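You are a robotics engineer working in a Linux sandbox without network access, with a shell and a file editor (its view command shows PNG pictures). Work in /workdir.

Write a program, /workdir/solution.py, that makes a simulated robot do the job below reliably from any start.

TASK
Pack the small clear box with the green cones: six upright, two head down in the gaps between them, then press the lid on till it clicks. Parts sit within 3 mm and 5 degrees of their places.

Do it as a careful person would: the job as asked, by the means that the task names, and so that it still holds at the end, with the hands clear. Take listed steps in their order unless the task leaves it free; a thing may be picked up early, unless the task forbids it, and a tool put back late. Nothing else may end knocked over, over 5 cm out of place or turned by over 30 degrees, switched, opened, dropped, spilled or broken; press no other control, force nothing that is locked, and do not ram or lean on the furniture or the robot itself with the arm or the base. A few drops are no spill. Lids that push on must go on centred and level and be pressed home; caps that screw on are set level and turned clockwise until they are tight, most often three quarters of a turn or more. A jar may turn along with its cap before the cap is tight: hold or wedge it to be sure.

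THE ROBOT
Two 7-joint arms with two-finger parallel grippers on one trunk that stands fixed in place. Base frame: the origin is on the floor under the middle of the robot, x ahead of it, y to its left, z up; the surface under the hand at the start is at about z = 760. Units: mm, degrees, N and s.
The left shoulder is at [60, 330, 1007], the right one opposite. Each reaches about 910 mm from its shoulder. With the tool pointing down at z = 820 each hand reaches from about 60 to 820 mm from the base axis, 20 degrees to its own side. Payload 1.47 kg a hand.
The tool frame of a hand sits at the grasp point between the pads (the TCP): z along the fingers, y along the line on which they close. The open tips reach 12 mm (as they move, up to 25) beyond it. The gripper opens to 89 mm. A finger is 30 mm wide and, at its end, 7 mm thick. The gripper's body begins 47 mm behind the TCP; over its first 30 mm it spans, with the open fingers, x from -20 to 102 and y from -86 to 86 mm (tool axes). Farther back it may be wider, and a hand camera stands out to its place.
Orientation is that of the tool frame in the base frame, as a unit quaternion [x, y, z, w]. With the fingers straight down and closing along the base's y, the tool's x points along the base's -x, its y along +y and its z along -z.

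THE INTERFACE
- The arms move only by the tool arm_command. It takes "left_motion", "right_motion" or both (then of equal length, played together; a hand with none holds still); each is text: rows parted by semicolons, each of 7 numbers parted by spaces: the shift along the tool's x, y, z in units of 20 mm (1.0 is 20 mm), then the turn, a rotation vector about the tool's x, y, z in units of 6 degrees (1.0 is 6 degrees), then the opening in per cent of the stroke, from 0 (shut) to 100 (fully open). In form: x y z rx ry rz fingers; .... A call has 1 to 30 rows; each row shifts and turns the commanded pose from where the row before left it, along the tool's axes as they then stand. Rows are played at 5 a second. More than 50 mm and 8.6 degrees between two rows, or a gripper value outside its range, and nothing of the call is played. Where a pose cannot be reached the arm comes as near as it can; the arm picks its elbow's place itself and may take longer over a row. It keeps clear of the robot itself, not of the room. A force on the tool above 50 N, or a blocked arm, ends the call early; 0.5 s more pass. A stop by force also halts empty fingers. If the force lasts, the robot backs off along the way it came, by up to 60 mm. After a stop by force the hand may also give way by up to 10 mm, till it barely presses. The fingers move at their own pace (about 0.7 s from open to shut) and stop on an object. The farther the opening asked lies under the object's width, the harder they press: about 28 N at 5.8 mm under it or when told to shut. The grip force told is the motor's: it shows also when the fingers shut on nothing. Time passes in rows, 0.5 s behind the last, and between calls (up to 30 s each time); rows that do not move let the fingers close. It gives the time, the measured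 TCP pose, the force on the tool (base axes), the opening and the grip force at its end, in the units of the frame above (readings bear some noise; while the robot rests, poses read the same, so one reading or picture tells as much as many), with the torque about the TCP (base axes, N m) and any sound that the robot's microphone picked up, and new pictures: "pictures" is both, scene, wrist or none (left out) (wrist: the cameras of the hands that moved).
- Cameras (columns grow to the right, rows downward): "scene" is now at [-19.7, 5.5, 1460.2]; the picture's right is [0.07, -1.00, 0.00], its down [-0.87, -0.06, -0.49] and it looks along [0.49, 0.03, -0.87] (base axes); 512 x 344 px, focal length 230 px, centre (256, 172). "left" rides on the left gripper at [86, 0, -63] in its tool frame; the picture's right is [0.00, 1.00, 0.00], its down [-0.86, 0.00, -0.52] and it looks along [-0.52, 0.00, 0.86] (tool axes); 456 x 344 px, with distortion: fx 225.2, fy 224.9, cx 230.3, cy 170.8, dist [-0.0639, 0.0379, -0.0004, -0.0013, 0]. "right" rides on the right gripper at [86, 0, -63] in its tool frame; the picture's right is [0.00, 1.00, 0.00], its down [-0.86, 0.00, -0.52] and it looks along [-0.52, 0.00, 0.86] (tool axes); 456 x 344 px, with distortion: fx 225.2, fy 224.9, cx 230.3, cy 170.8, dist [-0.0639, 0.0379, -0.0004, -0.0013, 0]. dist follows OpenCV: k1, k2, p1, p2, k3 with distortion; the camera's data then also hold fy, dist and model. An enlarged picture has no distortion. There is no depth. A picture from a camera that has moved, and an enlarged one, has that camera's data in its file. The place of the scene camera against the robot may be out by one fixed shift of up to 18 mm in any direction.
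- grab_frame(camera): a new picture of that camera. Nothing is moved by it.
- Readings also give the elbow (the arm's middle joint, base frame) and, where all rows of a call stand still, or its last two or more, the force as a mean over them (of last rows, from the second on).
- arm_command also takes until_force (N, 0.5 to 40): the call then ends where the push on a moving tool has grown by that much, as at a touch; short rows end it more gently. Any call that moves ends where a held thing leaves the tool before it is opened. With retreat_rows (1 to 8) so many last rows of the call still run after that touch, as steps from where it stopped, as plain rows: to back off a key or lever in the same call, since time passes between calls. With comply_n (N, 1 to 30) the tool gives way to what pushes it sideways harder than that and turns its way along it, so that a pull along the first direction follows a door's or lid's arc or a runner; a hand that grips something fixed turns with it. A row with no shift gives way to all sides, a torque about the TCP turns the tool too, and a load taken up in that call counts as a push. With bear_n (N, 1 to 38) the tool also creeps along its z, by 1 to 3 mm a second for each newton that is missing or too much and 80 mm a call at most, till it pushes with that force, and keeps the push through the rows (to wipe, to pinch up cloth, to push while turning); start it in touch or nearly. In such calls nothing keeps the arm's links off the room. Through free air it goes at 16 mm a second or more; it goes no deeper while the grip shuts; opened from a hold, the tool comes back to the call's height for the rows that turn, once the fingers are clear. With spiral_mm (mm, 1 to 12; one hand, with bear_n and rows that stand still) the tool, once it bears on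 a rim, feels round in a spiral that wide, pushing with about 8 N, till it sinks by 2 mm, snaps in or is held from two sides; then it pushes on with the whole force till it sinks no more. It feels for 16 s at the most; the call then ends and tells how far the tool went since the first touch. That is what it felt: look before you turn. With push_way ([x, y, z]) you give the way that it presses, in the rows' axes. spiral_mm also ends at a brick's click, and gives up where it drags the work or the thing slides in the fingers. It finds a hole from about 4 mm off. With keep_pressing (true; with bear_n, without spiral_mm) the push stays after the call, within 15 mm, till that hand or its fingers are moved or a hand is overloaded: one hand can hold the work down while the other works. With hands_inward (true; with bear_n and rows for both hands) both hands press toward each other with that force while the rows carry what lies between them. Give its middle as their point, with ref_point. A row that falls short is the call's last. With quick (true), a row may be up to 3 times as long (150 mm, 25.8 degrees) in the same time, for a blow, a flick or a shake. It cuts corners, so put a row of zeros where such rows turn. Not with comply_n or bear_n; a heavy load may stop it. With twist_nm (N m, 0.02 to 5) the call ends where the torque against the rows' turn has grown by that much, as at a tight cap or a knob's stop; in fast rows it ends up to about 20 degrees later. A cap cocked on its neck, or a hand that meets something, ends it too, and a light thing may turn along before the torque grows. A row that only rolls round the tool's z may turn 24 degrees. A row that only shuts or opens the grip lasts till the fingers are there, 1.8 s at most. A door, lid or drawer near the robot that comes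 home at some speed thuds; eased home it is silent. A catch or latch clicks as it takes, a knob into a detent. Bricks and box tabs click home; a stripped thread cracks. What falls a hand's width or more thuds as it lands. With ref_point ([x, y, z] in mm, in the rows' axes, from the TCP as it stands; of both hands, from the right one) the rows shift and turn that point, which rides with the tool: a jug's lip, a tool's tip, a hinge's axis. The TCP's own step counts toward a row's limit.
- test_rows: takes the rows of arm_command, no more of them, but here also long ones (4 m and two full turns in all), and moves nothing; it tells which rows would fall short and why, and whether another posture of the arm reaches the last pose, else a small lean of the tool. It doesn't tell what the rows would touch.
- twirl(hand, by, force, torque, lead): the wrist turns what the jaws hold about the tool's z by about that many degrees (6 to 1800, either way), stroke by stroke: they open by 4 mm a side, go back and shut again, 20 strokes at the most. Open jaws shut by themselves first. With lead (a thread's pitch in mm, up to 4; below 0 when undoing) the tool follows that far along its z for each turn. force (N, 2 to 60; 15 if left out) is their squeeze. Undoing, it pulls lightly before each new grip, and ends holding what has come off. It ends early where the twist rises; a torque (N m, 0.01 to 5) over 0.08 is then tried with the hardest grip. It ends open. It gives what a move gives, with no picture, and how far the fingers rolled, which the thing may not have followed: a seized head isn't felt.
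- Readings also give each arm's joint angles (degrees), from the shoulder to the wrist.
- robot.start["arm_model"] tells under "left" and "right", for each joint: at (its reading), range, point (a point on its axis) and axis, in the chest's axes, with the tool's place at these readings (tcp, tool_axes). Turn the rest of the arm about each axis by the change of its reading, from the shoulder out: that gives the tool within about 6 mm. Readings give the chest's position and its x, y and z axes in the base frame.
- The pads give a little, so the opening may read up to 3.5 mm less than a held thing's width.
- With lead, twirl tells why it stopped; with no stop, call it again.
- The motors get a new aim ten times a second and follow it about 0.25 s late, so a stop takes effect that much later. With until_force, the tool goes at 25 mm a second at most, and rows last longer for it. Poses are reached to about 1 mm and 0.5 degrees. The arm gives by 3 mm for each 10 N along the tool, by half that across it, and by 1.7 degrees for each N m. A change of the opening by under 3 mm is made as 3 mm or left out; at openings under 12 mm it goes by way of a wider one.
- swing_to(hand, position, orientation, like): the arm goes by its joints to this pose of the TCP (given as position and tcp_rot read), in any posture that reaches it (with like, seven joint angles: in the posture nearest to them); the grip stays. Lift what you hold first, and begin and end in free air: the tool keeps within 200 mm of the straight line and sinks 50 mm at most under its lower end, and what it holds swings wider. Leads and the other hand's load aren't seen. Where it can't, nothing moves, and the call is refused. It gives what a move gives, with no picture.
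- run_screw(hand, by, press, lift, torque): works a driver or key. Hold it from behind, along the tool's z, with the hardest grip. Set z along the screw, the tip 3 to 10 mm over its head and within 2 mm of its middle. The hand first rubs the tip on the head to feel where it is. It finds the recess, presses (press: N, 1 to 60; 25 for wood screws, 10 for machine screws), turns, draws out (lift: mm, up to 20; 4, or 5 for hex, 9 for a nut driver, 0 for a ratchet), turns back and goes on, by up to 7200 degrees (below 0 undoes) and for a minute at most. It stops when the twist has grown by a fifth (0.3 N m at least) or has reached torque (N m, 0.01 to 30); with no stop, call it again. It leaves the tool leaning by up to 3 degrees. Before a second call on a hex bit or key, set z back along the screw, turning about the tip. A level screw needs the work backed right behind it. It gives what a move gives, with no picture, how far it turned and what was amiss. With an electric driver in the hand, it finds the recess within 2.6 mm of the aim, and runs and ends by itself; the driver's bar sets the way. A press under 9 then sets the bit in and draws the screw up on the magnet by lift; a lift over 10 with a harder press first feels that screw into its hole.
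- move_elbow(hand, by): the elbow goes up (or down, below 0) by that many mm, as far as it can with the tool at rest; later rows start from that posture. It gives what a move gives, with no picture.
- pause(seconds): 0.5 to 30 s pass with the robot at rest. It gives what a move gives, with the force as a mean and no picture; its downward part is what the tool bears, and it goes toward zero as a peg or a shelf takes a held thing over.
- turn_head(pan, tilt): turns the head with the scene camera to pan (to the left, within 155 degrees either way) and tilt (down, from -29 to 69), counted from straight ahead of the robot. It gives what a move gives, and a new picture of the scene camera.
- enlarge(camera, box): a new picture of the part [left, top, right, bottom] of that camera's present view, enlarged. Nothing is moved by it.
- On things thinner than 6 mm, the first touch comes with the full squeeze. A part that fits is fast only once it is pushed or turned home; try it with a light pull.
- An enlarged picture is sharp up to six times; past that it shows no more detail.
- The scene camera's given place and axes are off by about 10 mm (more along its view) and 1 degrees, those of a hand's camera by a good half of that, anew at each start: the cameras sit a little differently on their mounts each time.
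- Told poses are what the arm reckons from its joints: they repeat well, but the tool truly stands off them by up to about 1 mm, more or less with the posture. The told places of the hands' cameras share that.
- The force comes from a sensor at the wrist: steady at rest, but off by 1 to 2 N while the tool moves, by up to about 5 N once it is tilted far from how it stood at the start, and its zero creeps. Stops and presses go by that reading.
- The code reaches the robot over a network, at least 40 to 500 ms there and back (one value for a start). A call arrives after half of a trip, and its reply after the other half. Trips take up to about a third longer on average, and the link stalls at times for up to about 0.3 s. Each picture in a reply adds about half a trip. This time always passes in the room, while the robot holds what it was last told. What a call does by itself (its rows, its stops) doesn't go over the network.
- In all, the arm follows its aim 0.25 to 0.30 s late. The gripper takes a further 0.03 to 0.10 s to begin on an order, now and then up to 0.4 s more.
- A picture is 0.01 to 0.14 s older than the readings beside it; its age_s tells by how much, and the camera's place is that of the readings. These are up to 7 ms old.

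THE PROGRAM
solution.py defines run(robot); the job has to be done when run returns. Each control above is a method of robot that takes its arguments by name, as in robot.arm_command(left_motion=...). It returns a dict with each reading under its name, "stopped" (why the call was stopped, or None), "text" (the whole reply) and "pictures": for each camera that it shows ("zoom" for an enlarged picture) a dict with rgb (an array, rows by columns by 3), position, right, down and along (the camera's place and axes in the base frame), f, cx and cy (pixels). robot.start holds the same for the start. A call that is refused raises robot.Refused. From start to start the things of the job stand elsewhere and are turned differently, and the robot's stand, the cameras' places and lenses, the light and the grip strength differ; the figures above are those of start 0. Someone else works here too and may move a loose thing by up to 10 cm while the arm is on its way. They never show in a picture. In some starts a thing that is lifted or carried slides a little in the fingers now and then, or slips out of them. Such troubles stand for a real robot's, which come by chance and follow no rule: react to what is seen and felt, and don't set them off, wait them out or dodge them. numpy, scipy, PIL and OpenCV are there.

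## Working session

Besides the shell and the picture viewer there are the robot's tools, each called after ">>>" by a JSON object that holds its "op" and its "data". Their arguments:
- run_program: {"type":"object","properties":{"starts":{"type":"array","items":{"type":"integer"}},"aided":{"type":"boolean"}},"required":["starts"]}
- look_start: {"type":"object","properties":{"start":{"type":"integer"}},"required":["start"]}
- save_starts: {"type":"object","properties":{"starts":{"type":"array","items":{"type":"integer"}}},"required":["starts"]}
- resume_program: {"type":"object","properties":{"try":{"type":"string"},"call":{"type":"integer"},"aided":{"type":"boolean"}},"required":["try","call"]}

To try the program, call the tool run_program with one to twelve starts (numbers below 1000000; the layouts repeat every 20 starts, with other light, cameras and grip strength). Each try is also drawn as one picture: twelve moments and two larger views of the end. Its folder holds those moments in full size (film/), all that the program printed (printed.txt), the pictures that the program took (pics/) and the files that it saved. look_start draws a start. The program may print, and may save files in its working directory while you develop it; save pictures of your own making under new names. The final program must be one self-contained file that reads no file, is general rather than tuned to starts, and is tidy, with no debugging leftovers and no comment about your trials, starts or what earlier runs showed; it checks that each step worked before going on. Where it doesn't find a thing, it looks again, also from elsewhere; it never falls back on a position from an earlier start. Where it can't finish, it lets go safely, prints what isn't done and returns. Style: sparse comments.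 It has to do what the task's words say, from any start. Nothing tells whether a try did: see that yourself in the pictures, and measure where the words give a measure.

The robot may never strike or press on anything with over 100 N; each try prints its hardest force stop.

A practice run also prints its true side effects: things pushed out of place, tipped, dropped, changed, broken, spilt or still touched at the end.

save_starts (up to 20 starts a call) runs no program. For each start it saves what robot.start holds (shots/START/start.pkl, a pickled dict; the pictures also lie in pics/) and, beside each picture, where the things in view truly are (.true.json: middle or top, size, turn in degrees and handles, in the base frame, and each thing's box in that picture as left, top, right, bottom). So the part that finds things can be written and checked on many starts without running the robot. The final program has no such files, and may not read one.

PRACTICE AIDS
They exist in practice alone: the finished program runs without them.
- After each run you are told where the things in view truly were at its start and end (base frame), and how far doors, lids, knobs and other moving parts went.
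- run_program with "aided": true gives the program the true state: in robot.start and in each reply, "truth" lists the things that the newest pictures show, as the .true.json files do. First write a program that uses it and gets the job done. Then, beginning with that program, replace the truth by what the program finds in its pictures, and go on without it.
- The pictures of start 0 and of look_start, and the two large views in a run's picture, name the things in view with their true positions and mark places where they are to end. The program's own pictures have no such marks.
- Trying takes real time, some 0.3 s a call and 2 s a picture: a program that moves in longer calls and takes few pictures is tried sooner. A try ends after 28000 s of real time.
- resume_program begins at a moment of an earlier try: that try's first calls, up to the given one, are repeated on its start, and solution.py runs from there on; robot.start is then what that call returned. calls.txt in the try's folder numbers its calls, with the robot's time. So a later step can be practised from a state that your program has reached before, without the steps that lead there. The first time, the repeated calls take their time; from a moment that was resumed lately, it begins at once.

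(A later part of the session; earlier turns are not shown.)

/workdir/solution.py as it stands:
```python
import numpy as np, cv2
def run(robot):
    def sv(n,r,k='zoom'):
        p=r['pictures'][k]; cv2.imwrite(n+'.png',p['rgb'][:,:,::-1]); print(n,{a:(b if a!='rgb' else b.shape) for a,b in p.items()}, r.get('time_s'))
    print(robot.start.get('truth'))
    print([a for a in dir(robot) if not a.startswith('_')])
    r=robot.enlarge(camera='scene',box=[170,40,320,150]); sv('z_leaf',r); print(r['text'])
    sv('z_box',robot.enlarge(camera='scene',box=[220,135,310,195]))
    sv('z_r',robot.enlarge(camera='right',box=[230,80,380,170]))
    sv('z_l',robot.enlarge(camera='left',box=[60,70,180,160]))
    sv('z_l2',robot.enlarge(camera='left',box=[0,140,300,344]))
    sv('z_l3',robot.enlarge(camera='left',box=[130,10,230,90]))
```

```bash
cd /workdir; ls runs/003_start0 runs/003_start0/*/; cat runs/003_start0/calls.txt; cat > mont.py <<'E'
import sys,cv2,numpy as np
out=sys.argv[1]; nc=int(sys.argv[2]); sc=float(sys.argv[3]); fs=sys.argv[4:]
ims=[cv2.imread(f) for f in fs]
h=max(i.shape[0] for i in ims); w=max(i.shape[1] for i in ims)
nr=(len(ims)+nc-1)//nc
M=np.zeros((nr*h,nc*w,3),np.uint8)
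for k,(i,f) in enumerate(zip(ims,fs)):
    M[k//nc*h:k//nc*h+i.shape[0],k%nc*w:k%nc*w+i.shape[1]]=i
    cv2.putText(M,f.split('/')[-1][:-4],(k%nc*w+3,k//nc*h+12),0,0.4,(0,255,255),1)
cv2.imwrite(out,cv2.resize(M,None,fx=sc,fy=sc,interpolation=cv2.INTER_CUBIC if sc>=1 else cv2.INTER_AREA))
E
python3 mont.py pics/m.png 3 1.2 runs/003_start0/z_*.png
```

```text
runs/003_start0:
calls.txt
film
film.png
pics
printed.txt
solution.py
z_box.png
z_l.png
z_l2.png
z_l3.png
z_leaf.png
z_r.png

runs/003_start0/film/:
00_0s.png
01_0s.png
02_0s.png
03_0s.png
04_0s.png
05_0s.png
06_2s.png
07_2s.png
08_2s.png
09_2s.png
10_2s.png
11_2s.png

runs/003_start0/pics/:
000_left.json
000_left.png
000_right.json
000_right.png
000_scene.json
000_scene.png
001_zoom.json
001_zoom.png
002_zoom.json
002_zoom.png
003_zoom.json
003_zoom.png
004_zoom.json
004_zoom.png
005_zoom.json
005_zoom.png
006_zoom.json
006_zoom.png
1 0.1 s enlarge
2 0.4 s enlarge
3 0.7 s enlarge
4 1.0 s enlarge
5 1.3 s enlarge
6 1.6 s enlarge
```

View /workdir/pics/m.png

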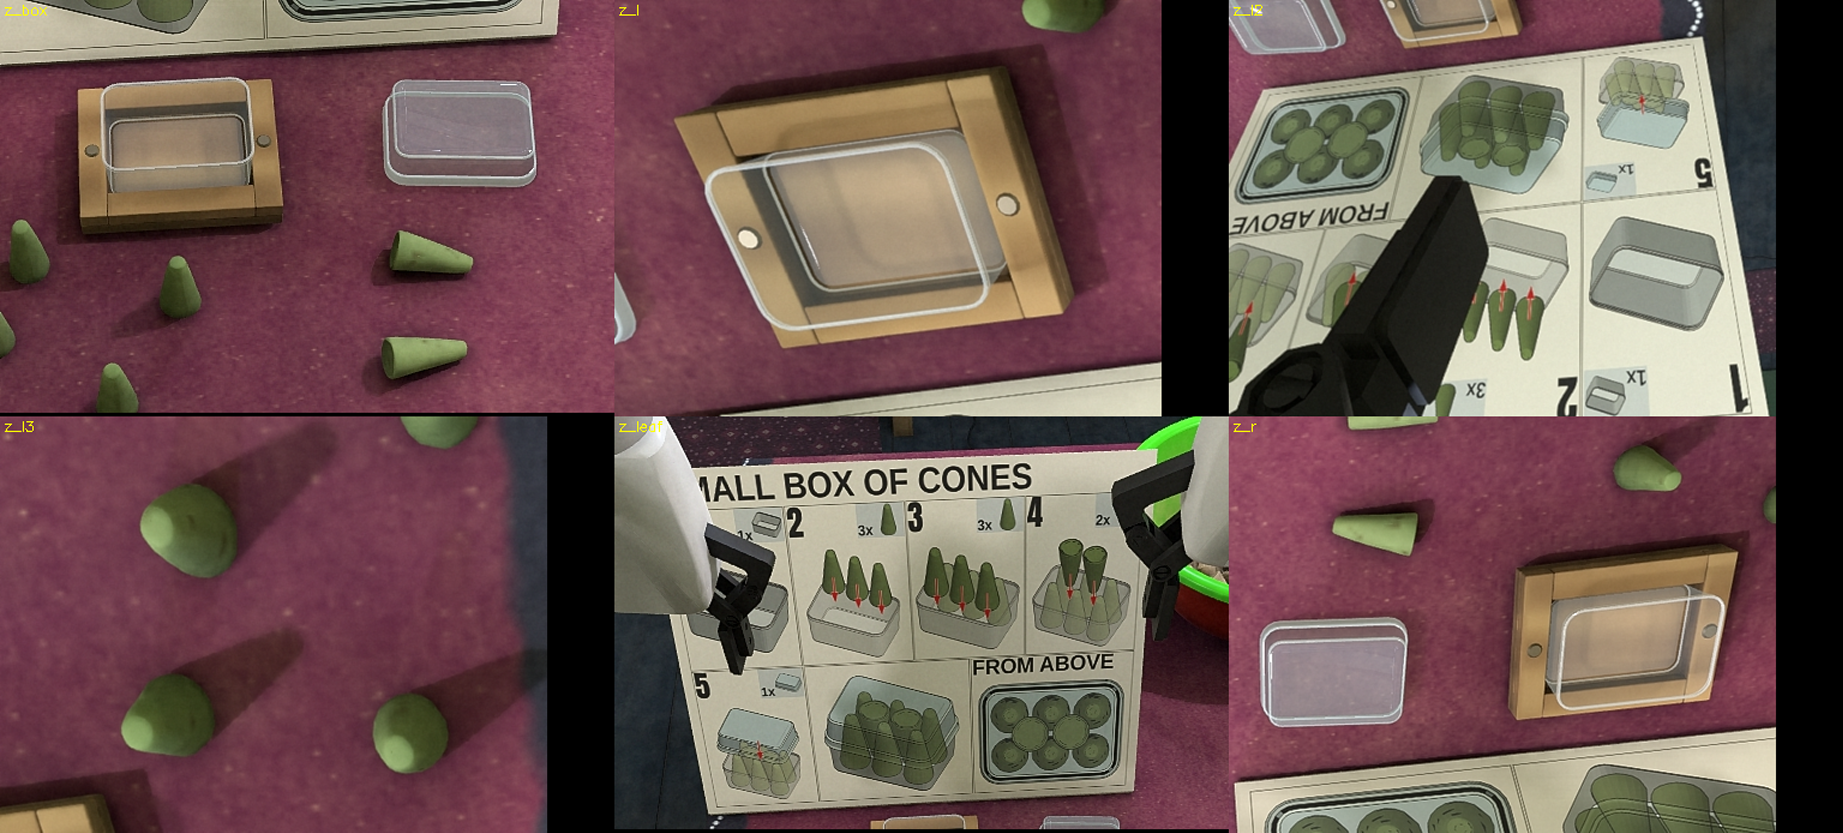

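View /workdir/runs/003_start0/film.png

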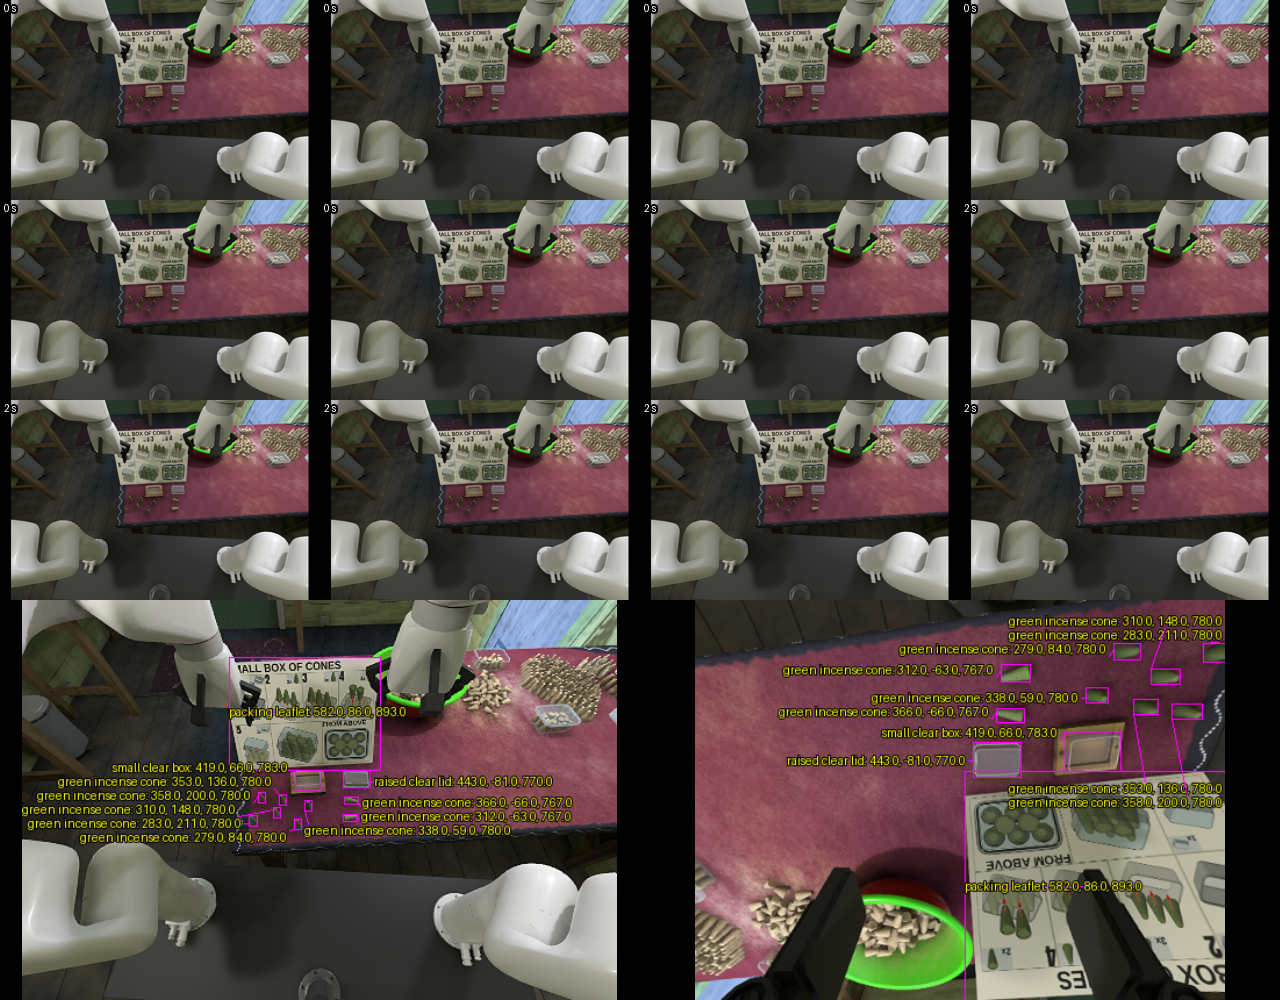

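```bash
cd /workdir; python3 -c "
import scipy,cv2,numpy;print(scipy.__version__,cv2.__version__,numpy.__version__)
try:
    import matplotlib;print('mpl')
except Exception as e: print(e)
import pickle,numpy as np
for s in range(0,20):
    d=pickle.load(open(f'shots/{s}/start.pkl','rb'))
    print(s,[(k,p['f'],p['cx'],p['cy'],p['rgb'].shape[:2],np.round(p['rgb'].mean((0,1)))) for k,p in d['pictures'].items()], d['pictures']['scene']['position'])
"
```

```text
1.16.1 4.12.0 2.3.5
No module named 'matplotlib'
0 [('scene', 230.1, 256.0, 172.0, (344, 512), array([96., 87., 81.])), ('right', 225.2, 230.3, 170.8, (344, 456), array([111.,  85.,  80.])), ('left', 225.2, 230.3, 170.8, (344, 456), array([81., 74., 69.]))] [ -19.7    5.5 1460.2]
1 [('scene', 229.1, 256.0, 172.0, (344, 512), array([102.,  98.,  89.])), ('right', 225.2, 230.3, 170.8, (344, 456), array([95., 75., 69.])), ('left', 225.2, 230.3, 170.8, (344, 456), array([109.,  89.,  82.]))] [  -7.5    6.3 1472.6]
2 [('scene', 218.9, 256.0, 172.0, (344, 512), array([86., 84., 84.])), ('right', 225.2, 230.3, 170.8, (344, 456), array([117.,  97.,  99.])), ('left', 225.2, 230.3, 170.8, (344, 456), array([93., 86., 81.]))] [ -20.7    4.8 1459.5]
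3 [('scene', 193.9, 256.0, 172.0, (344, 512), array([97., 85., 75.])), ('right', 225.2, 230.3, 170.8, (344, 456), array([100.,  80.,  68.])), ('left', 225.2, 230.3, 170.8, (344, 456), array([73., 64., 53.]))] [ -21.4    3.3 1458.7]
4 [('scene', 257.2, 256.0, 172.0, (344, 512), array([86., 85., 83.])), ('right', 225.2, 230.3, 170.8, (344, 456), array([119.,  96.,  93.])), ('left', 225.2, 230.3, 170.8, (344, 456), array([93., 80., 77.]))] [  -4.2   21.2 1479.2]
5 [('scene', 224.7, 256.0, 172.0, (344, 512), array([95., 88., 83.])), ('right', 225.2, 230.3, 170.8, (344, 456), array([125.,  93.,  90.])), ('left', 225.2, 230.3, 170.8, (344, 456), array([90., 76., 74.]))] [  -8.6    6.9 1471.3]
6 [('scene', 222.7, 256.0, 172.0, (344, 512), array([101.,  98.,  90.])), ('right', 225.2, 230.3, 170.8, (344, 456), array([122.,  92.,  90.])), ('left', 225.2, 230.3, 170.8, (344, 456), array([96., 85., 79.]))] [  -2.2    2.  1478.9]
7 [('scene', 224.9, 256.0, 172.0, (344, 512), array([94., 83., 79.])), ('right', 225.2, 230.3, 170.8, (344, 456), array([106.,  89.,  86.])), ('left', 225.2, 230.3, 170.8, (344, 456), array([91., 71., 59.]))] [ -19.7   -7.7 1460.4]
8 [('scene', 247.8, 256.0, 172.0, (344, 512), array([84., 76., 65.])), ('right', 225.2, 230.3, 170.8, (344, 456), array([79., 59., 55.])), ('left', 225.2, 230.3, 170.8, (344, 456), array([83., 72., 66.]))] [  -3.5   -8.4 1477.4]
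9 [('scene', 203.9, 256.0, 172.0, (344, 512), array([105., 100.,  94.])), ('right', 225.2, 230.3, 170.8, (344, 456), array([144., 105., 107.])), ('left', 225.2, 230.3, 170.8, (344, 456), array([105.,  94.,  88.]))] [ -16.7   38.1 1471. ]
10 [('scene', 211.7, 256.0, 172.0, (344, 512), array([83., 78., 72.])), ('right', 225.2, 230.3, 170.8, (344, 456), array([117.,  89.,  83.])), ('left', 225.2, 230.3, 170.8, (344, 456), array([102.,  89.,  84.]))] [  -9.1   12.2 1471.4]
11 [('scene', 255.5, 256.0, 172.0, (344, 512), array([91., 91., 82.])), ('right', 225.2, 230.3, 170.8, (344, 456), array([106.,  89.,  85.])), ('left', 225.2, 230.3, 170.8, (344, 456), array([106.,  94.,  89.]))] [  -1.7    2.3 1479.5]
12 [('scene', 218.2, 256.0, 172.0, (344, 512), array([93., 91., 80.])), ('right', 225.2, 230.3, 170.8, (344, 456), array([107.,  86.,  83.])), ('left', 225.2, 230.3, 170.8, (344, 456), array([108.,  95.,  91.]))] [-1.1000e+00  7.3000e+00  1.4806e+03]
13 [('scene', 229.3, 256.0, 172.0, (344, 512), array([87., 74., 66.])), ('right', 225.2, 230.3, 170.8, (344, 456), array([101.,  76.,  64.])), ('left', 225.2, 230.3, 170.8, (344, 456), array([102.,  85.,  77.]))] [ -23.1   16.7 1458.8]
14 [('scene', 260.0, 256.0, 172.0, (344, 512), array([84., 78., 67.])), ('right', 225.2, 230.3, 170.8, (344, 456), array([105.,  84.,  77.])), ('left', 225.2, 230.3, 170.8, (344, 456), array([99., 83., 76.]))] [  -5.6   -6.5 1474.7]
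15 [('scene', 205.2, 256.0, 172.0, (344, 512), array([90., 83., 70.])), ('right', 225.2, 230.3, 170.8, (344, 456), array([113.,  95.,  87.])), ('left', 225.2, 230.3, 170.8, (344, 456), array([91., 76., 70.]))] [  -3.7   10.6 1477.5]
16 [('scene', 240.2, 256.0, 172.0, (344, 512), array([85., 80., 75.])), ('right', 225.2, 230.3, 170.8, (344, 456), array([93., 72., 67.])), ('left', 225.2, 230.3, 170.8, (344, 456), array([90., 78., 71.]))] [ -19.5    4.5 1460.4]
17 [('scene', 212.6, 256.0, 172.0, (344, 512), array([82., 81., 79.])), ('right', 225.2, 230.3, 170.8, (344, 456), array([93., 79., 74.])), ('left', 225.2, 230.3, 170.8, (344, 456), array([81., 78., 80.]))] [ -21.8   10.7 1459. ]
18 [('scene', 229.4, 256.0, 172.0, (344, 512), array([106.,  97.,  98.])), ('right', 225.2, 230.3, 170.8, (344, 456), array([125.,  98.,  99.])), ('left', 225.2, 230.3, 170.8, (344, 456), array([83., 71., 73.]))] [-2.0900e+01  2.0000e-01  1.4591e+03]
19 [('scene', 196.7, 256.0, 172.0, (344, 512), array([113., 107., 103.])), ('right', 225.2, 230.3, 170.8, (344, 456), array([110.,  93.,  98.])), ('left', 225.2, 230.3, 170.8, (344, 456), array([107.,  95.,  92.]))] [ -11.7   -3.6 1467.8]
```

View /workdir/pics/ov0.png

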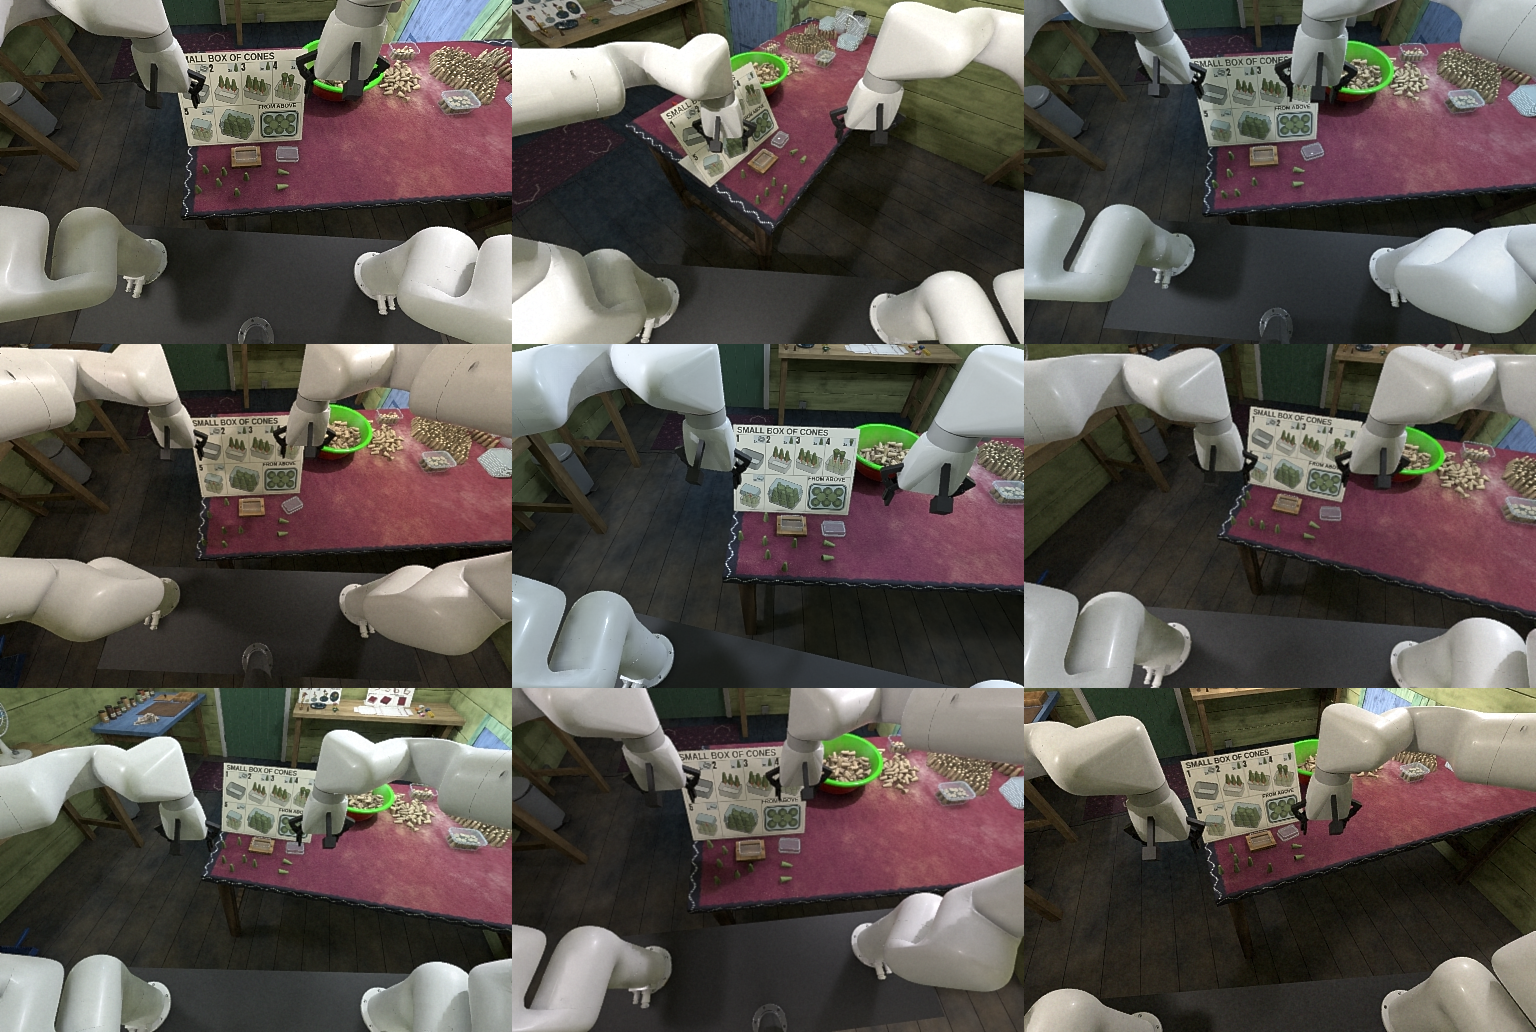

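```bash
cd /workdir; mkdir -p dev; cat > dev/base.py <<'E'
import numpy as np, cv2, pickle
from scipy.spatial.transform import Rotation as Rot
np.set_printoptions(precision=2,suppress=True,linewidth=200)
DOWN=np.array([[-1.,0,0],[0,1,0],[0,0,-1]])
def Rz(d): return Rot.from_euler('z',d,degrees=True).as_matrix()
def Rax(a,d): return Rot.from_rotvec(np.radians(d)*np.array(a,float)/np.linalg.norm(a)).as_matrix()
class Arm:
    def __init__(s,robot,side):
        s.robot=robot; s.side=side; s.read(robot.start); s.p=s.mp.copy(); s.R=s.mR.copy(); s.grip=100
    def read(s,r):
        s.last=r
        s.mp=np.array(r[s.side+'_position'],float); s.mR=Rot.from_quat(r[s.side+'_tcp_rot']).as_matrix()
        s.F=np.array(r[s.side+'_contact_force']); s.w=r[s.side+'_gripper_width']; s.gf=r[s.side+'_grip_force']; s.q=r[s.side+'_joint angles']
    def rows(s,p,R,step=40,turn=8,grip=None,p0=None,R0=None):
        p0=s.p if p0 is None else p0; R0=s.R if R0 is None else R0
        rv=Rot.from_matrix(R0.T@R).as_rotvec()
        n=int(max(1,np.ceil(np.linalg.norm(p-p0)/step),np.ceil(np.degrees(np.linalg.norm(rv))/turn)))
        out=[]
        for i in range(n):
            Ri=R0@Rot.from_rotvec(rv*i/n).as_matrix()
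            out.append([*(Ri.T@(p-p0)/n/20),*(np.degrees(rv)/n/6),s.grip if grip is None else grip])
        return out
    def send(s,rows,**kw):
        for i in range(0,len(rows),30):
            r=s.robot.arm_command(**{s.side+'_motion':'; '.join(' '.join('%.5f'%x for x in row) for row in rows[i:i+30])},**kw)
            s.read(r)
            if r['stopped']: print('STOPPED',r['stopped']); break
        return r
    def go(s,p,R=None,step=40,turn=8,grip=None,still=0,**kw):
        p=np.array(p,float); R=s.R if R is None else R
        if grip is not None: s.grip=grip
        r=s.send(s.rows(p,R,step,turn)+[[0,0,0,0,0,0,s.grip]]*still,**kw); s.p=p; s.R=R
        e=np.degrees(Rot.from_matrix(s.mR@R.T).as_rotvec())
        print('%.1f'%r['time_s'],s.side,'to',p,'err',s.mp-p,e,'F',s.F,'w',s.w,s.gf,'q',s.q)
        if r['stopped']: s.p=s.mp.copy(); s.R=s.mR.copy()
        return r
    def fingers(s,g,n=1):
        s.grip=g; r=s.send([[0,0,0,0,0,0,g]]*n); print('%.1f'%r['time_s'],'fingers',g,s.w,s.gf,'F',s.F); return r
LOG=[]
def keep(name,pic,**kw):
    cv2.imwrite(name+'.png',pic['rgb'][:,:,::-1]); LOG.append(dict(name=name,pic=pic,**kw)); pickle.dump(LOG,open('log.pkl','wb'))
def zoom(robot,cam,box,name,**kw):
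    p=robot.enlarge(camera=cam,box=[int(b) for b in box])['pictures']['zoom']; keep(name,p,**kw); return p
def grab(robot,cam,name,**kw):
    p=robot.grab_frame(camera=cam)['pictures'][cam]; keep(name,p,**kw); return p
def proj(pic,P):
    d=np.array(P,float)-pic['position']; z=d@pic['along']
    return np.stack([pic['cx']+pic['f']*(d@pic['right'])/z,pic['cy']+pic.get('fy',pic['f'])*(d@pic['down'])/z],-1)
E
cat > dev/e1.py <<'E'
def run(robot):
    L=Arm(robot,'left'); R=Arm(robot,'right')
    R.go([368,-330,1100])
    r=L.go([300,330,1040]); print(r['text'])
    for i,b in enumerate([[175,45,250,100],[235,45,310,100],[175,95,250,150],[235,95,310,150],[255,100,310,145]]): zoom(robot,'scene',b,f'leaf{i}')
    L.go([419,66,960],Rz(7)@DOWN)
    grab(robot,'left','a0')
    L.go([419,66,860])
    grab(robot,'left','a1')
    zoom(robot,'left',[130,60,330,220],'a1z')
    L.go([380,30,880])
    # right hand looks at left hand from the side
    Rr=np.array([[0,0,1.],[1,0,0],[0,1,0]]).T
    Rr=Rax([1,0,0],55)@Rz(-90)@DOWN
    print(Rr)
    R.go([380,-170,950],Rr)
    for g in [100,50,20,10,0]:
        r=L.fingers(g)
        grab(robot,'left',f'g{g}l',w=L.w)
        grab(robot,'right',f'g{g}r',w=L.w,p=L.mp,R=L.mR)
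        c=proj(robot.start['pictures']['scene'],L.mp)
        zoom(robot,'scene',[c[0]-45,c[1]-40,c[0]+45,c[1]+20],f'g{g}s',w=L.w,p=L.mp,R=L.mR)
E
cat dev/base.py dev/e1.py > solution.py
```

```text
(no output)
```

>>> {"op": "run_program", "data": {"starts": [0], "aided": true}}

```text
start 0: the program ran to its end; ended at 26 s after 34 calls; force stops 0; side effects: none; picture: runs/004_start0/film.png
truly, at the start (base frame, mm): green incense cone middle [338.0, 59.0, 780.0], turned 80.0 degrees; green incense cone middle [283.0, 211.0, 780.0], turned 132.0 degrees; green incense cone middle [353.0, 136.0, 780.0], turned -178.0 degrees; green incense cone middle [279.0, 84.0, 780.0], turned 171.0 degrees; green incense cone middle [310.0, 148.0, 780.0], turned -135.0 degrees; green incense cone middle [358.0, 200.0, 780.0], turned -91.0 degrees; green incense cone middle [312.0, -63.0, 767.0], turned 105.0 degrees; green incense cone middle [366.0, -66.0, 767.0], turned 85.0 degrees; raised clear lid middle [443.0, -81.0, 770.0], turned -88.0 degrees; packing leaflet middle [582.0, 86.0, 893.0], turned -83.0 degrees; small clear box middle [419.0, 66.0, 783.0], turned -83.0 degrees
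truly, at the end (base frame, mm): green incense cone middle [338.0, 59.0, 780.0], turned 80.0 degrees; green incense cone middle [283.0, 211.0, 780.0], turned 132.0 degrees; green incense cone middle [353.0, 136.0, 780.0], turned -178.0 degrees; green incense cone middle [279.0, 84.0, 780.0], turned 171.0 degrees; green incense cone middle [310.0, 148.0, 780.0], turned -135.0 degrees; green incense cone middle [358.0, 200.0, 780.0], turned -91.0 degrees; green incense cone middle [312.0, -63.0, 767.0], turned 105.0 degrees; green incense cone middle [366.0, -66.0, 767.0], turned 85.0 degrees; raised clear lid middle [443.0, -81.0, 770.0], turned -88.0 degrees; small clear box middle [419.0, 66.0, 783.0], turned -83.0 degrees; packing leaflet middle [582.0, 86.0, 893.0], turned -83.0 degrees; short incense cone middle [768.0, -318.0, 819.0], turned 94.0 degrees; short incense cone middle [788.0, -275.0, 824.0], turned 68.0 degrees
2.5 right to [ 368. -330. 1100.] err [ 0.3  0.5 -0.3] [0. 0. 0.] F [ 0.   0.3 -0.1] w 88.8 0.1 q [47.7, -40.6, -30.9, 123.7, -19.5, 92.4, -157.6]
4.0 left to [ 300.  330. 1040.] err [-0.2 -0.7 -0.6] [-0.11 -0.23  0.  ] F [-0.1 -0.1 -0.1] w 88.8 0.1 q [54.0, -61.7, -31.3, 141.8, -27.4, 95.1, -144.8]
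time_s: 4.0
left_position: [299.8, 329.3, 1039.4]
left_tcp_rot: [0.0, 1.0, -0.001, 0.002]
left_contact_force: [-0.1, -0.1, -0.1]
left_ft_torque: [0.0, 0.01, 0.0]
left_gripper_width: 88.8
left_grip_force: 0.1
left_joint angles: [54.0, -61.7, -31.3, 141.8, -27.4, 95.1, -144.8]
left_elbow: [-57.1, 538.1, 1185.1]
right_position: [368.2, -329.5, 1099.7]
right_tcp_rot: [0.0, 1.0, 0.0, 0.0]
right_contact_force: [-0.2, -0.1, -0.1]
right_ft_torque: [0.01, -0.02, 0.01]
right_gripper_width: 88.8
right_grip_force: 0.0
right_joint angles: [47.7, -40.5, -30.9, 123.7, -19.5, 92.5, -157.6]
right_elbow: [-25.0, -463.9, 1259.0]
left joints allow a turn about the tool's z of: [100.0, -360.0]
chest position: [0.0, 0.1, 1006.7]
chest axes: [[1.0, 0.0001, 0.0001], [-0.0001, 1.0, 0.0], [-0.0001, 0.0, 1.0]]
head pan, tilt: [3.8, 60.5]
7.9 left to [419.  66. 960.] err [ 0.3 -0.1 -0.2] [ 0.01 -0.11 -0.  ] F [0.4 0.2 0. ] w 88.8 0.0 q [77.5, -5.2, -40.1, 122.6, -3.9, 61.4, -133.6]
9.7 left to [419.  66. 860.] err [ 0.2  0.7 -0.2] [ 0.  0. -0.] F [0.  0.2 0.1] w 88.8 0.0 q [75.2, 5.3, -39.2, 131.1, 4.8, 44.9, -140.4]
11.4 left to [380.  30. 880.] err [0.5 0.2 0.3] [ 0.01 -0.11 -0.  ] F [ 0.2  0.1 -0.3] w 88.8 0.1 q [78.8, 1.0, -35.7, 131.3, 0.7, 47.8, -130.5]
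[[-0.    1.    0.  ]
 [ 0.57  0.    0.82]
 [ 0.82  0.   -0.57]]
14.7 right to [ 380. -170.  950.] err [ 0.8  0.9 -0.4] [ 0.09  0.07 -0.14] F [-0.2 -0.4  0. ] w 88.8 0.0 q [47.3, -29.2, -46.7, 153.3, 44.8, 52.8, -115.7]
15.7 fingers 100 88.8 0.0 F [ 0.1  0.  -0.2]
18.1 fingers 50 44.4 0.0 F [ 0.1  0.1 -0.2]
20.4 fingers 20 17.2 0.1 F [ 0.1  0.1 -0.2]
22.4 fingers 10 8.8 0.0 F [ 0.1  0.1 -0.1]
24.5 fingers 0 0.0 22.6 F [ 0.2  0.1 -0.2]
```

```bash
cd /workdir; R=runs/004_start0; python3 mont.py pics/m.png 3 1.2 $R/leaf*.png $R/a1z.png; python3 mont.py pics/m2.png 5 0.8 $R/g{100,50,20,10,0}l.png $R/g{100,50,20,10,0}r.png $R/g{100,50,20,10,0}s.png
```

```text
(no output)
```

View /workdir/pics/m.png

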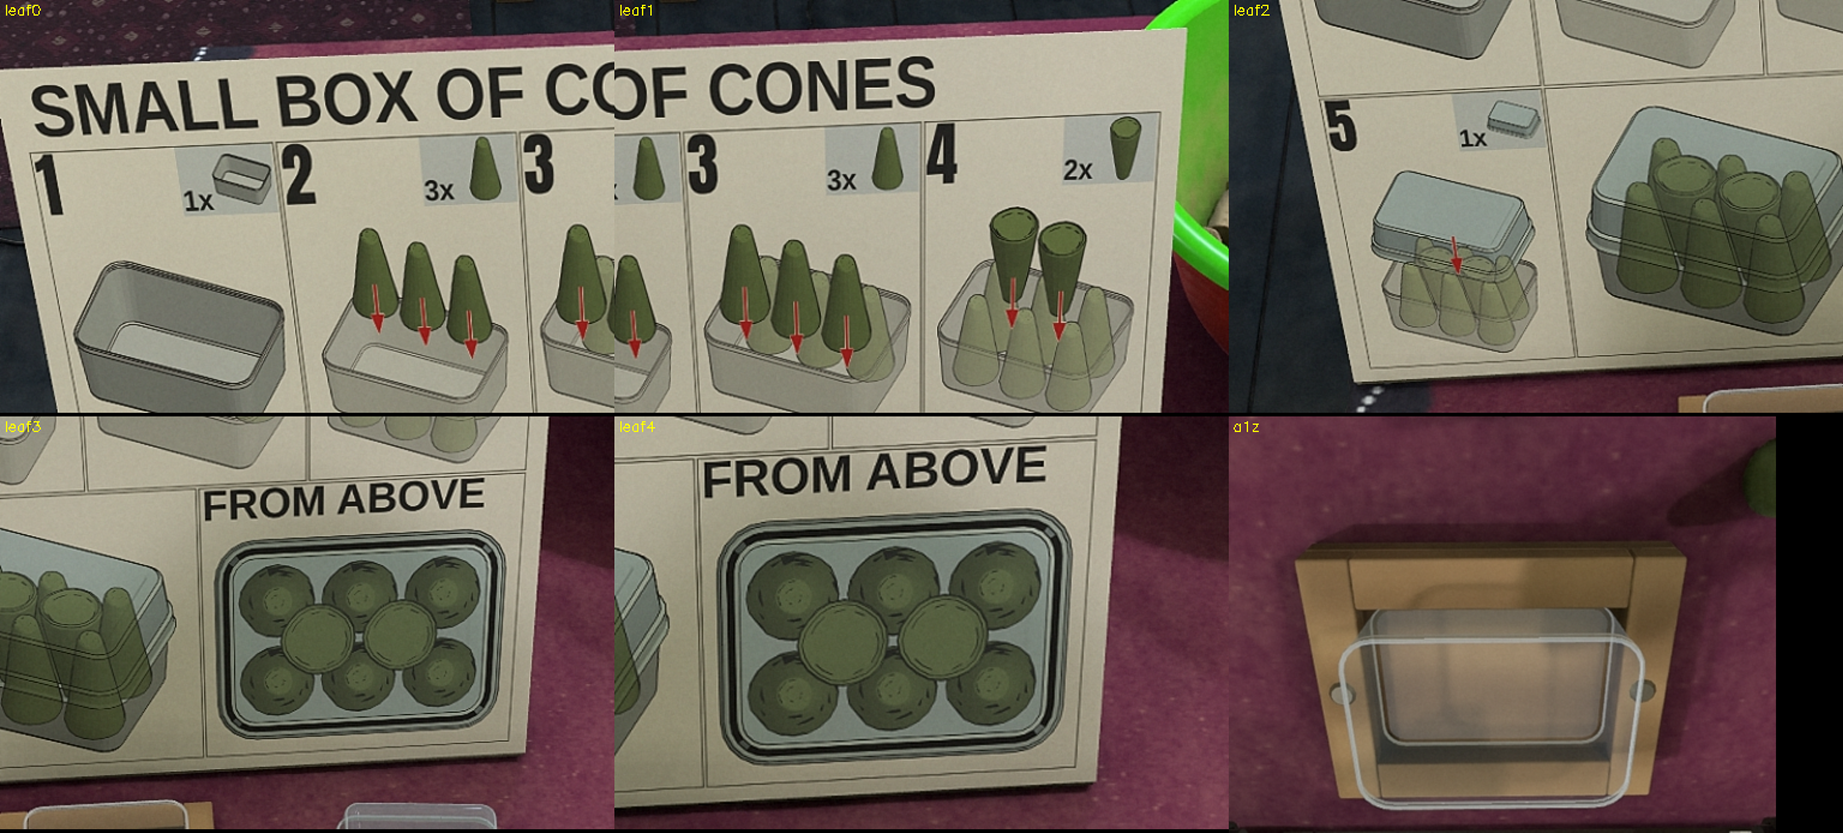

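View /workdir/pics/m2.png

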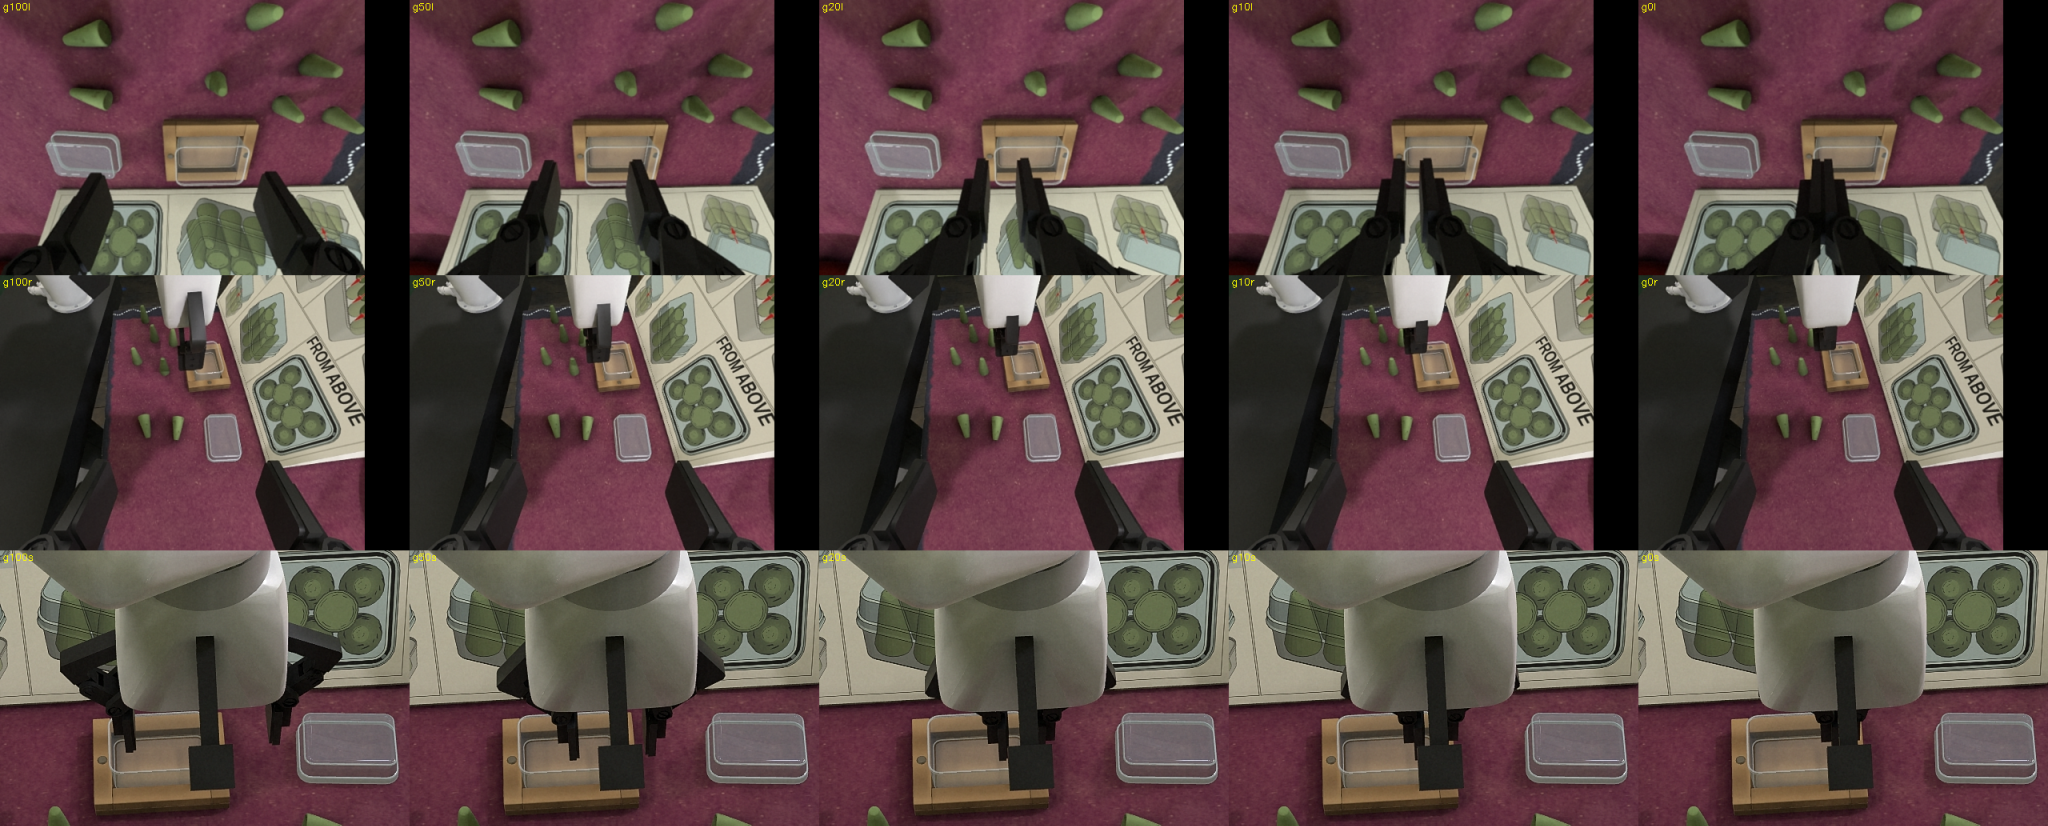

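```bash
cd /workdir; cat > dev/kin.py <<'E'
import numpy as np, pickle, json
from scipy.spatial.transform import Rotation as Rot
np.set_printoptions(precision=2,suppress=True,linewidth=200)
def rodr(a,t):
    K=np.array([[0,-a[2],a[1]],[a[2],0,-a[0]],[-a[1],a[0],0]]); return np.eye(3)+np.sin(t)*K+(1-np.cos(t))*K@K
class Chain:
    def __init__(s,start,side):
        m=start['arm_model'][side]; s.at=np.array(m['at']); s.lim=np.array(m['range']); C=np.array(start['chest axes']).T; c=np.array(start['chest position'])
        s.pt=np.array(m['point'])@C.T+c; s.ax=np.array(m['axis'])@C.T; s.ax/=np.linalg.norm(s.ax,axis=1)[:,None]
        s.tcp=C@np.array(m['tcp'])+c; s.R=C@np.array(m['tool_axes']).T
    def fk(s,q):
        R=np.eye(3); t=np.zeros(3); P=[];A=[]
        for i in range(7):
            P.append(R@s.pt[i]+t); A.append(R@s.ax[i])
            Q=rodr(s.ax[i],np.radians(q[i]-s.at[i])); t=t+R@(s.pt[i]-Q@s.pt[i]); R=R@Q
        return R@s.tcp+t,R@s.R,np.array(P),np.array(A)
def things(s):
    T={}
    for c in ['scene','left','right']:
        for t in json.load(open(f'/workdir/shots/{s}/pics/000_{c}.true.json'))['things']: T[(t['name'],tuple(t['centre']))]=t
    return list(T.values())
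if __name__=='__main__':
    d=pickle.load(open('/workdir/shots/0/start.pkl','rb'))
    for side,qs in [('left',[[54.0,-61.7,-31.3,141.8,-27.4,95.1,-144.8],[75.2,5.3,-39.2,131.1,4.8,44.9,-140.4]]),('right',[[47.3,-29.2,-46.7,153.3,44.8,52.8,-115.7]])]:
        c=Chain(d,side)
        for q in qs: p,R,P,A=c.fk(q); print(p);print(R)
        p,R,P,A=c.fk(np.zeros(7)); print('zero',p);print(R);print(P);print(A)
        for q4 in range(0,40,4):
            p,R,P,A=c.fk([0,0,0,q4,0,0,0]); print(q4,np.linalg.norm(P[4]-P[0]))
E
python3 dev/kin.py
```

```text
[ 300.16  329.86 1038.93]
[[-1. -0.  0.]
 [-0.  1. -0.]
 [-0. -0. -1.]]
[419.14  66.29 859.76]
[[-0.99 -0.12 -0.  ]
 [-0.12  0.99 -0.  ]
 [ 0.   -0.   -1.  ]]
zero [ -40.91  330.12 1888.86]
[[-1.  0. -0.]
 [-0. -1. -0.]
 [-0. -0.  1.]]
[[  60.1   330.1  1006.7 ]
 [  60.1   330.1  1006.7 ]
 [  60.13  330.05 1299.69]
 [ 112.68  330.09 1299.64]
 [  35.12  330.11 1642.06]
 [  35.12  330.11 1642.06]
 [ -40.9   330.12 1739.06]]
[[ 0.  0. -1.]
 [ 0.  1.  0.]
 [-0.  0. -1.]
 [ 0.  1.  0.]
 [ 0.  0. -1.]
 [-0.  1.  0.]
 [ 0.  0. -1.]]
0 635.8523758921426
4 639.9382559771215
8 643.2500653655919
12 645.7836830758596
16 647.535957640815
20 648.5047100658444
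24 648.6887358890299
28 648.0878063251157
32 646.702668483212
36 644.5350446563546
[ 381.16 -169.03  949.82]
[[ 0.    1.    0.  ]
 [ 0.57 -0.    0.82]
 [ 0.82 -0.   -0.57]]
zero [ -41.06 -329.89 1889.04]
[[-1. -0. -0.]
 [ 0. -1.  0.]
 [-0.  0.  1.]]
[[  60.1  -329.9  1006.7 ]
 [  60.1  -329.9  1006.7 ]
 [  60.11 -329.9  1299.71]
 [ 112.59 -329.95 1299.73]
 [  35.07 -329.82 1642.23]
 [  35.07 -329.82 1642.23]
 [ -40.95 -329.89 1739.24]]
[[ 0.  0.  1.]
 [-0.  1.  0.]
 [-0.  0.  1.]
 [-0.  1. -0.]
 [-0.  0.  1.]
 [-0.  1. -0.]
 [-0.  0.  1.]]
0 636.0266531722169
4 640.1078235019646
8 643.4147165802748
12 645.9432175636158
16 647.6901813625645
20 648.6534355939964
24 648.8317826351736
28 648.225000761272
32 646.8338443563715
36 644.6600431960899
```

```bash
cd /workdir; cat > dev/e2.py <<'E'
def run(robot):
    L=Arm(robot,'left'); R=Arm(robot,'right')
    R.go([350,-230,860])
    for g in [100,80,60,40,20,8]:
        R.go([350,-230,795],grip=g,still=3)
        r=R.go([350,-230,765],step=2,until_force=3)
        print(r['text'].split('\n')[-3:])
        r=robot.pause(seconds=0.5); R.read(r); print('TOUCH',g,R.w,R.mp,R.F)
        r=R.send([[0,0,-0.5,0,0,0,g]]); print('after',R.mp); R.p=R.mp.copy(); R.R=DOWN
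    R.go([350,-300,1000],grip=100)
    cones=[(338,59),(353,136),(310,148),(358,200),(279,84),(283,211)]
    u=np.array([np.cos(np.radians(-83)),np.sin(np.radians(-83))]); v=np.array([-u[1],u[0]]); B=np.array([419,66])
    slots=[(-1,.5),(0,.5),(1,.5),(-1,-.5),(0,-.5),(1,-.5)]
    Rt=Rz(7)@DOWN
    L.go([338,150,950],Rt,grip=28)
    for k,(c,s) in enumerate(zip(cones,slots)):
        L.go([*c,870],Rt,grip=28)
        L.go([*c,815.5],step=15)
        zoom(robot,'left',[170,130,290,250],f'c{k}a')
        L.fingers(0 if k%2==0 else 6,2)
        zoom(robot,'left',[170,130,290,250],f'c{k}b')
        L.go([*c,870],step=25)
        zoom(robot,'left',[170,130,290,250],f'c{k}c')
        t=B+22.5*(s[0]*u+s[1]*v)
        L.go([*t,870],step=25)
        zoom(robot,'left',[140,100,320,260],f'c{k}d')
        r=L.go([*t,823],step=5,until_force=3)
        zoom(robot,'left',[140,100,320,260],f'c{k}e')
        L.fingers(18,2)
        L.go([*t,870],step=15)
        zoom(robot,'left',[140,100,320,260],f'c{k}f')
        r=robot.grab_frame(camera='left'); print([ (t['centre'],t['tilt']) for t in r['truth']['things'] if 'green' in t['name']] if isinstance(r['truth'],dict) else r['truth'])
E
cat dev/base.py dev/e2.py > solution.py
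```

```text
(no output)
```

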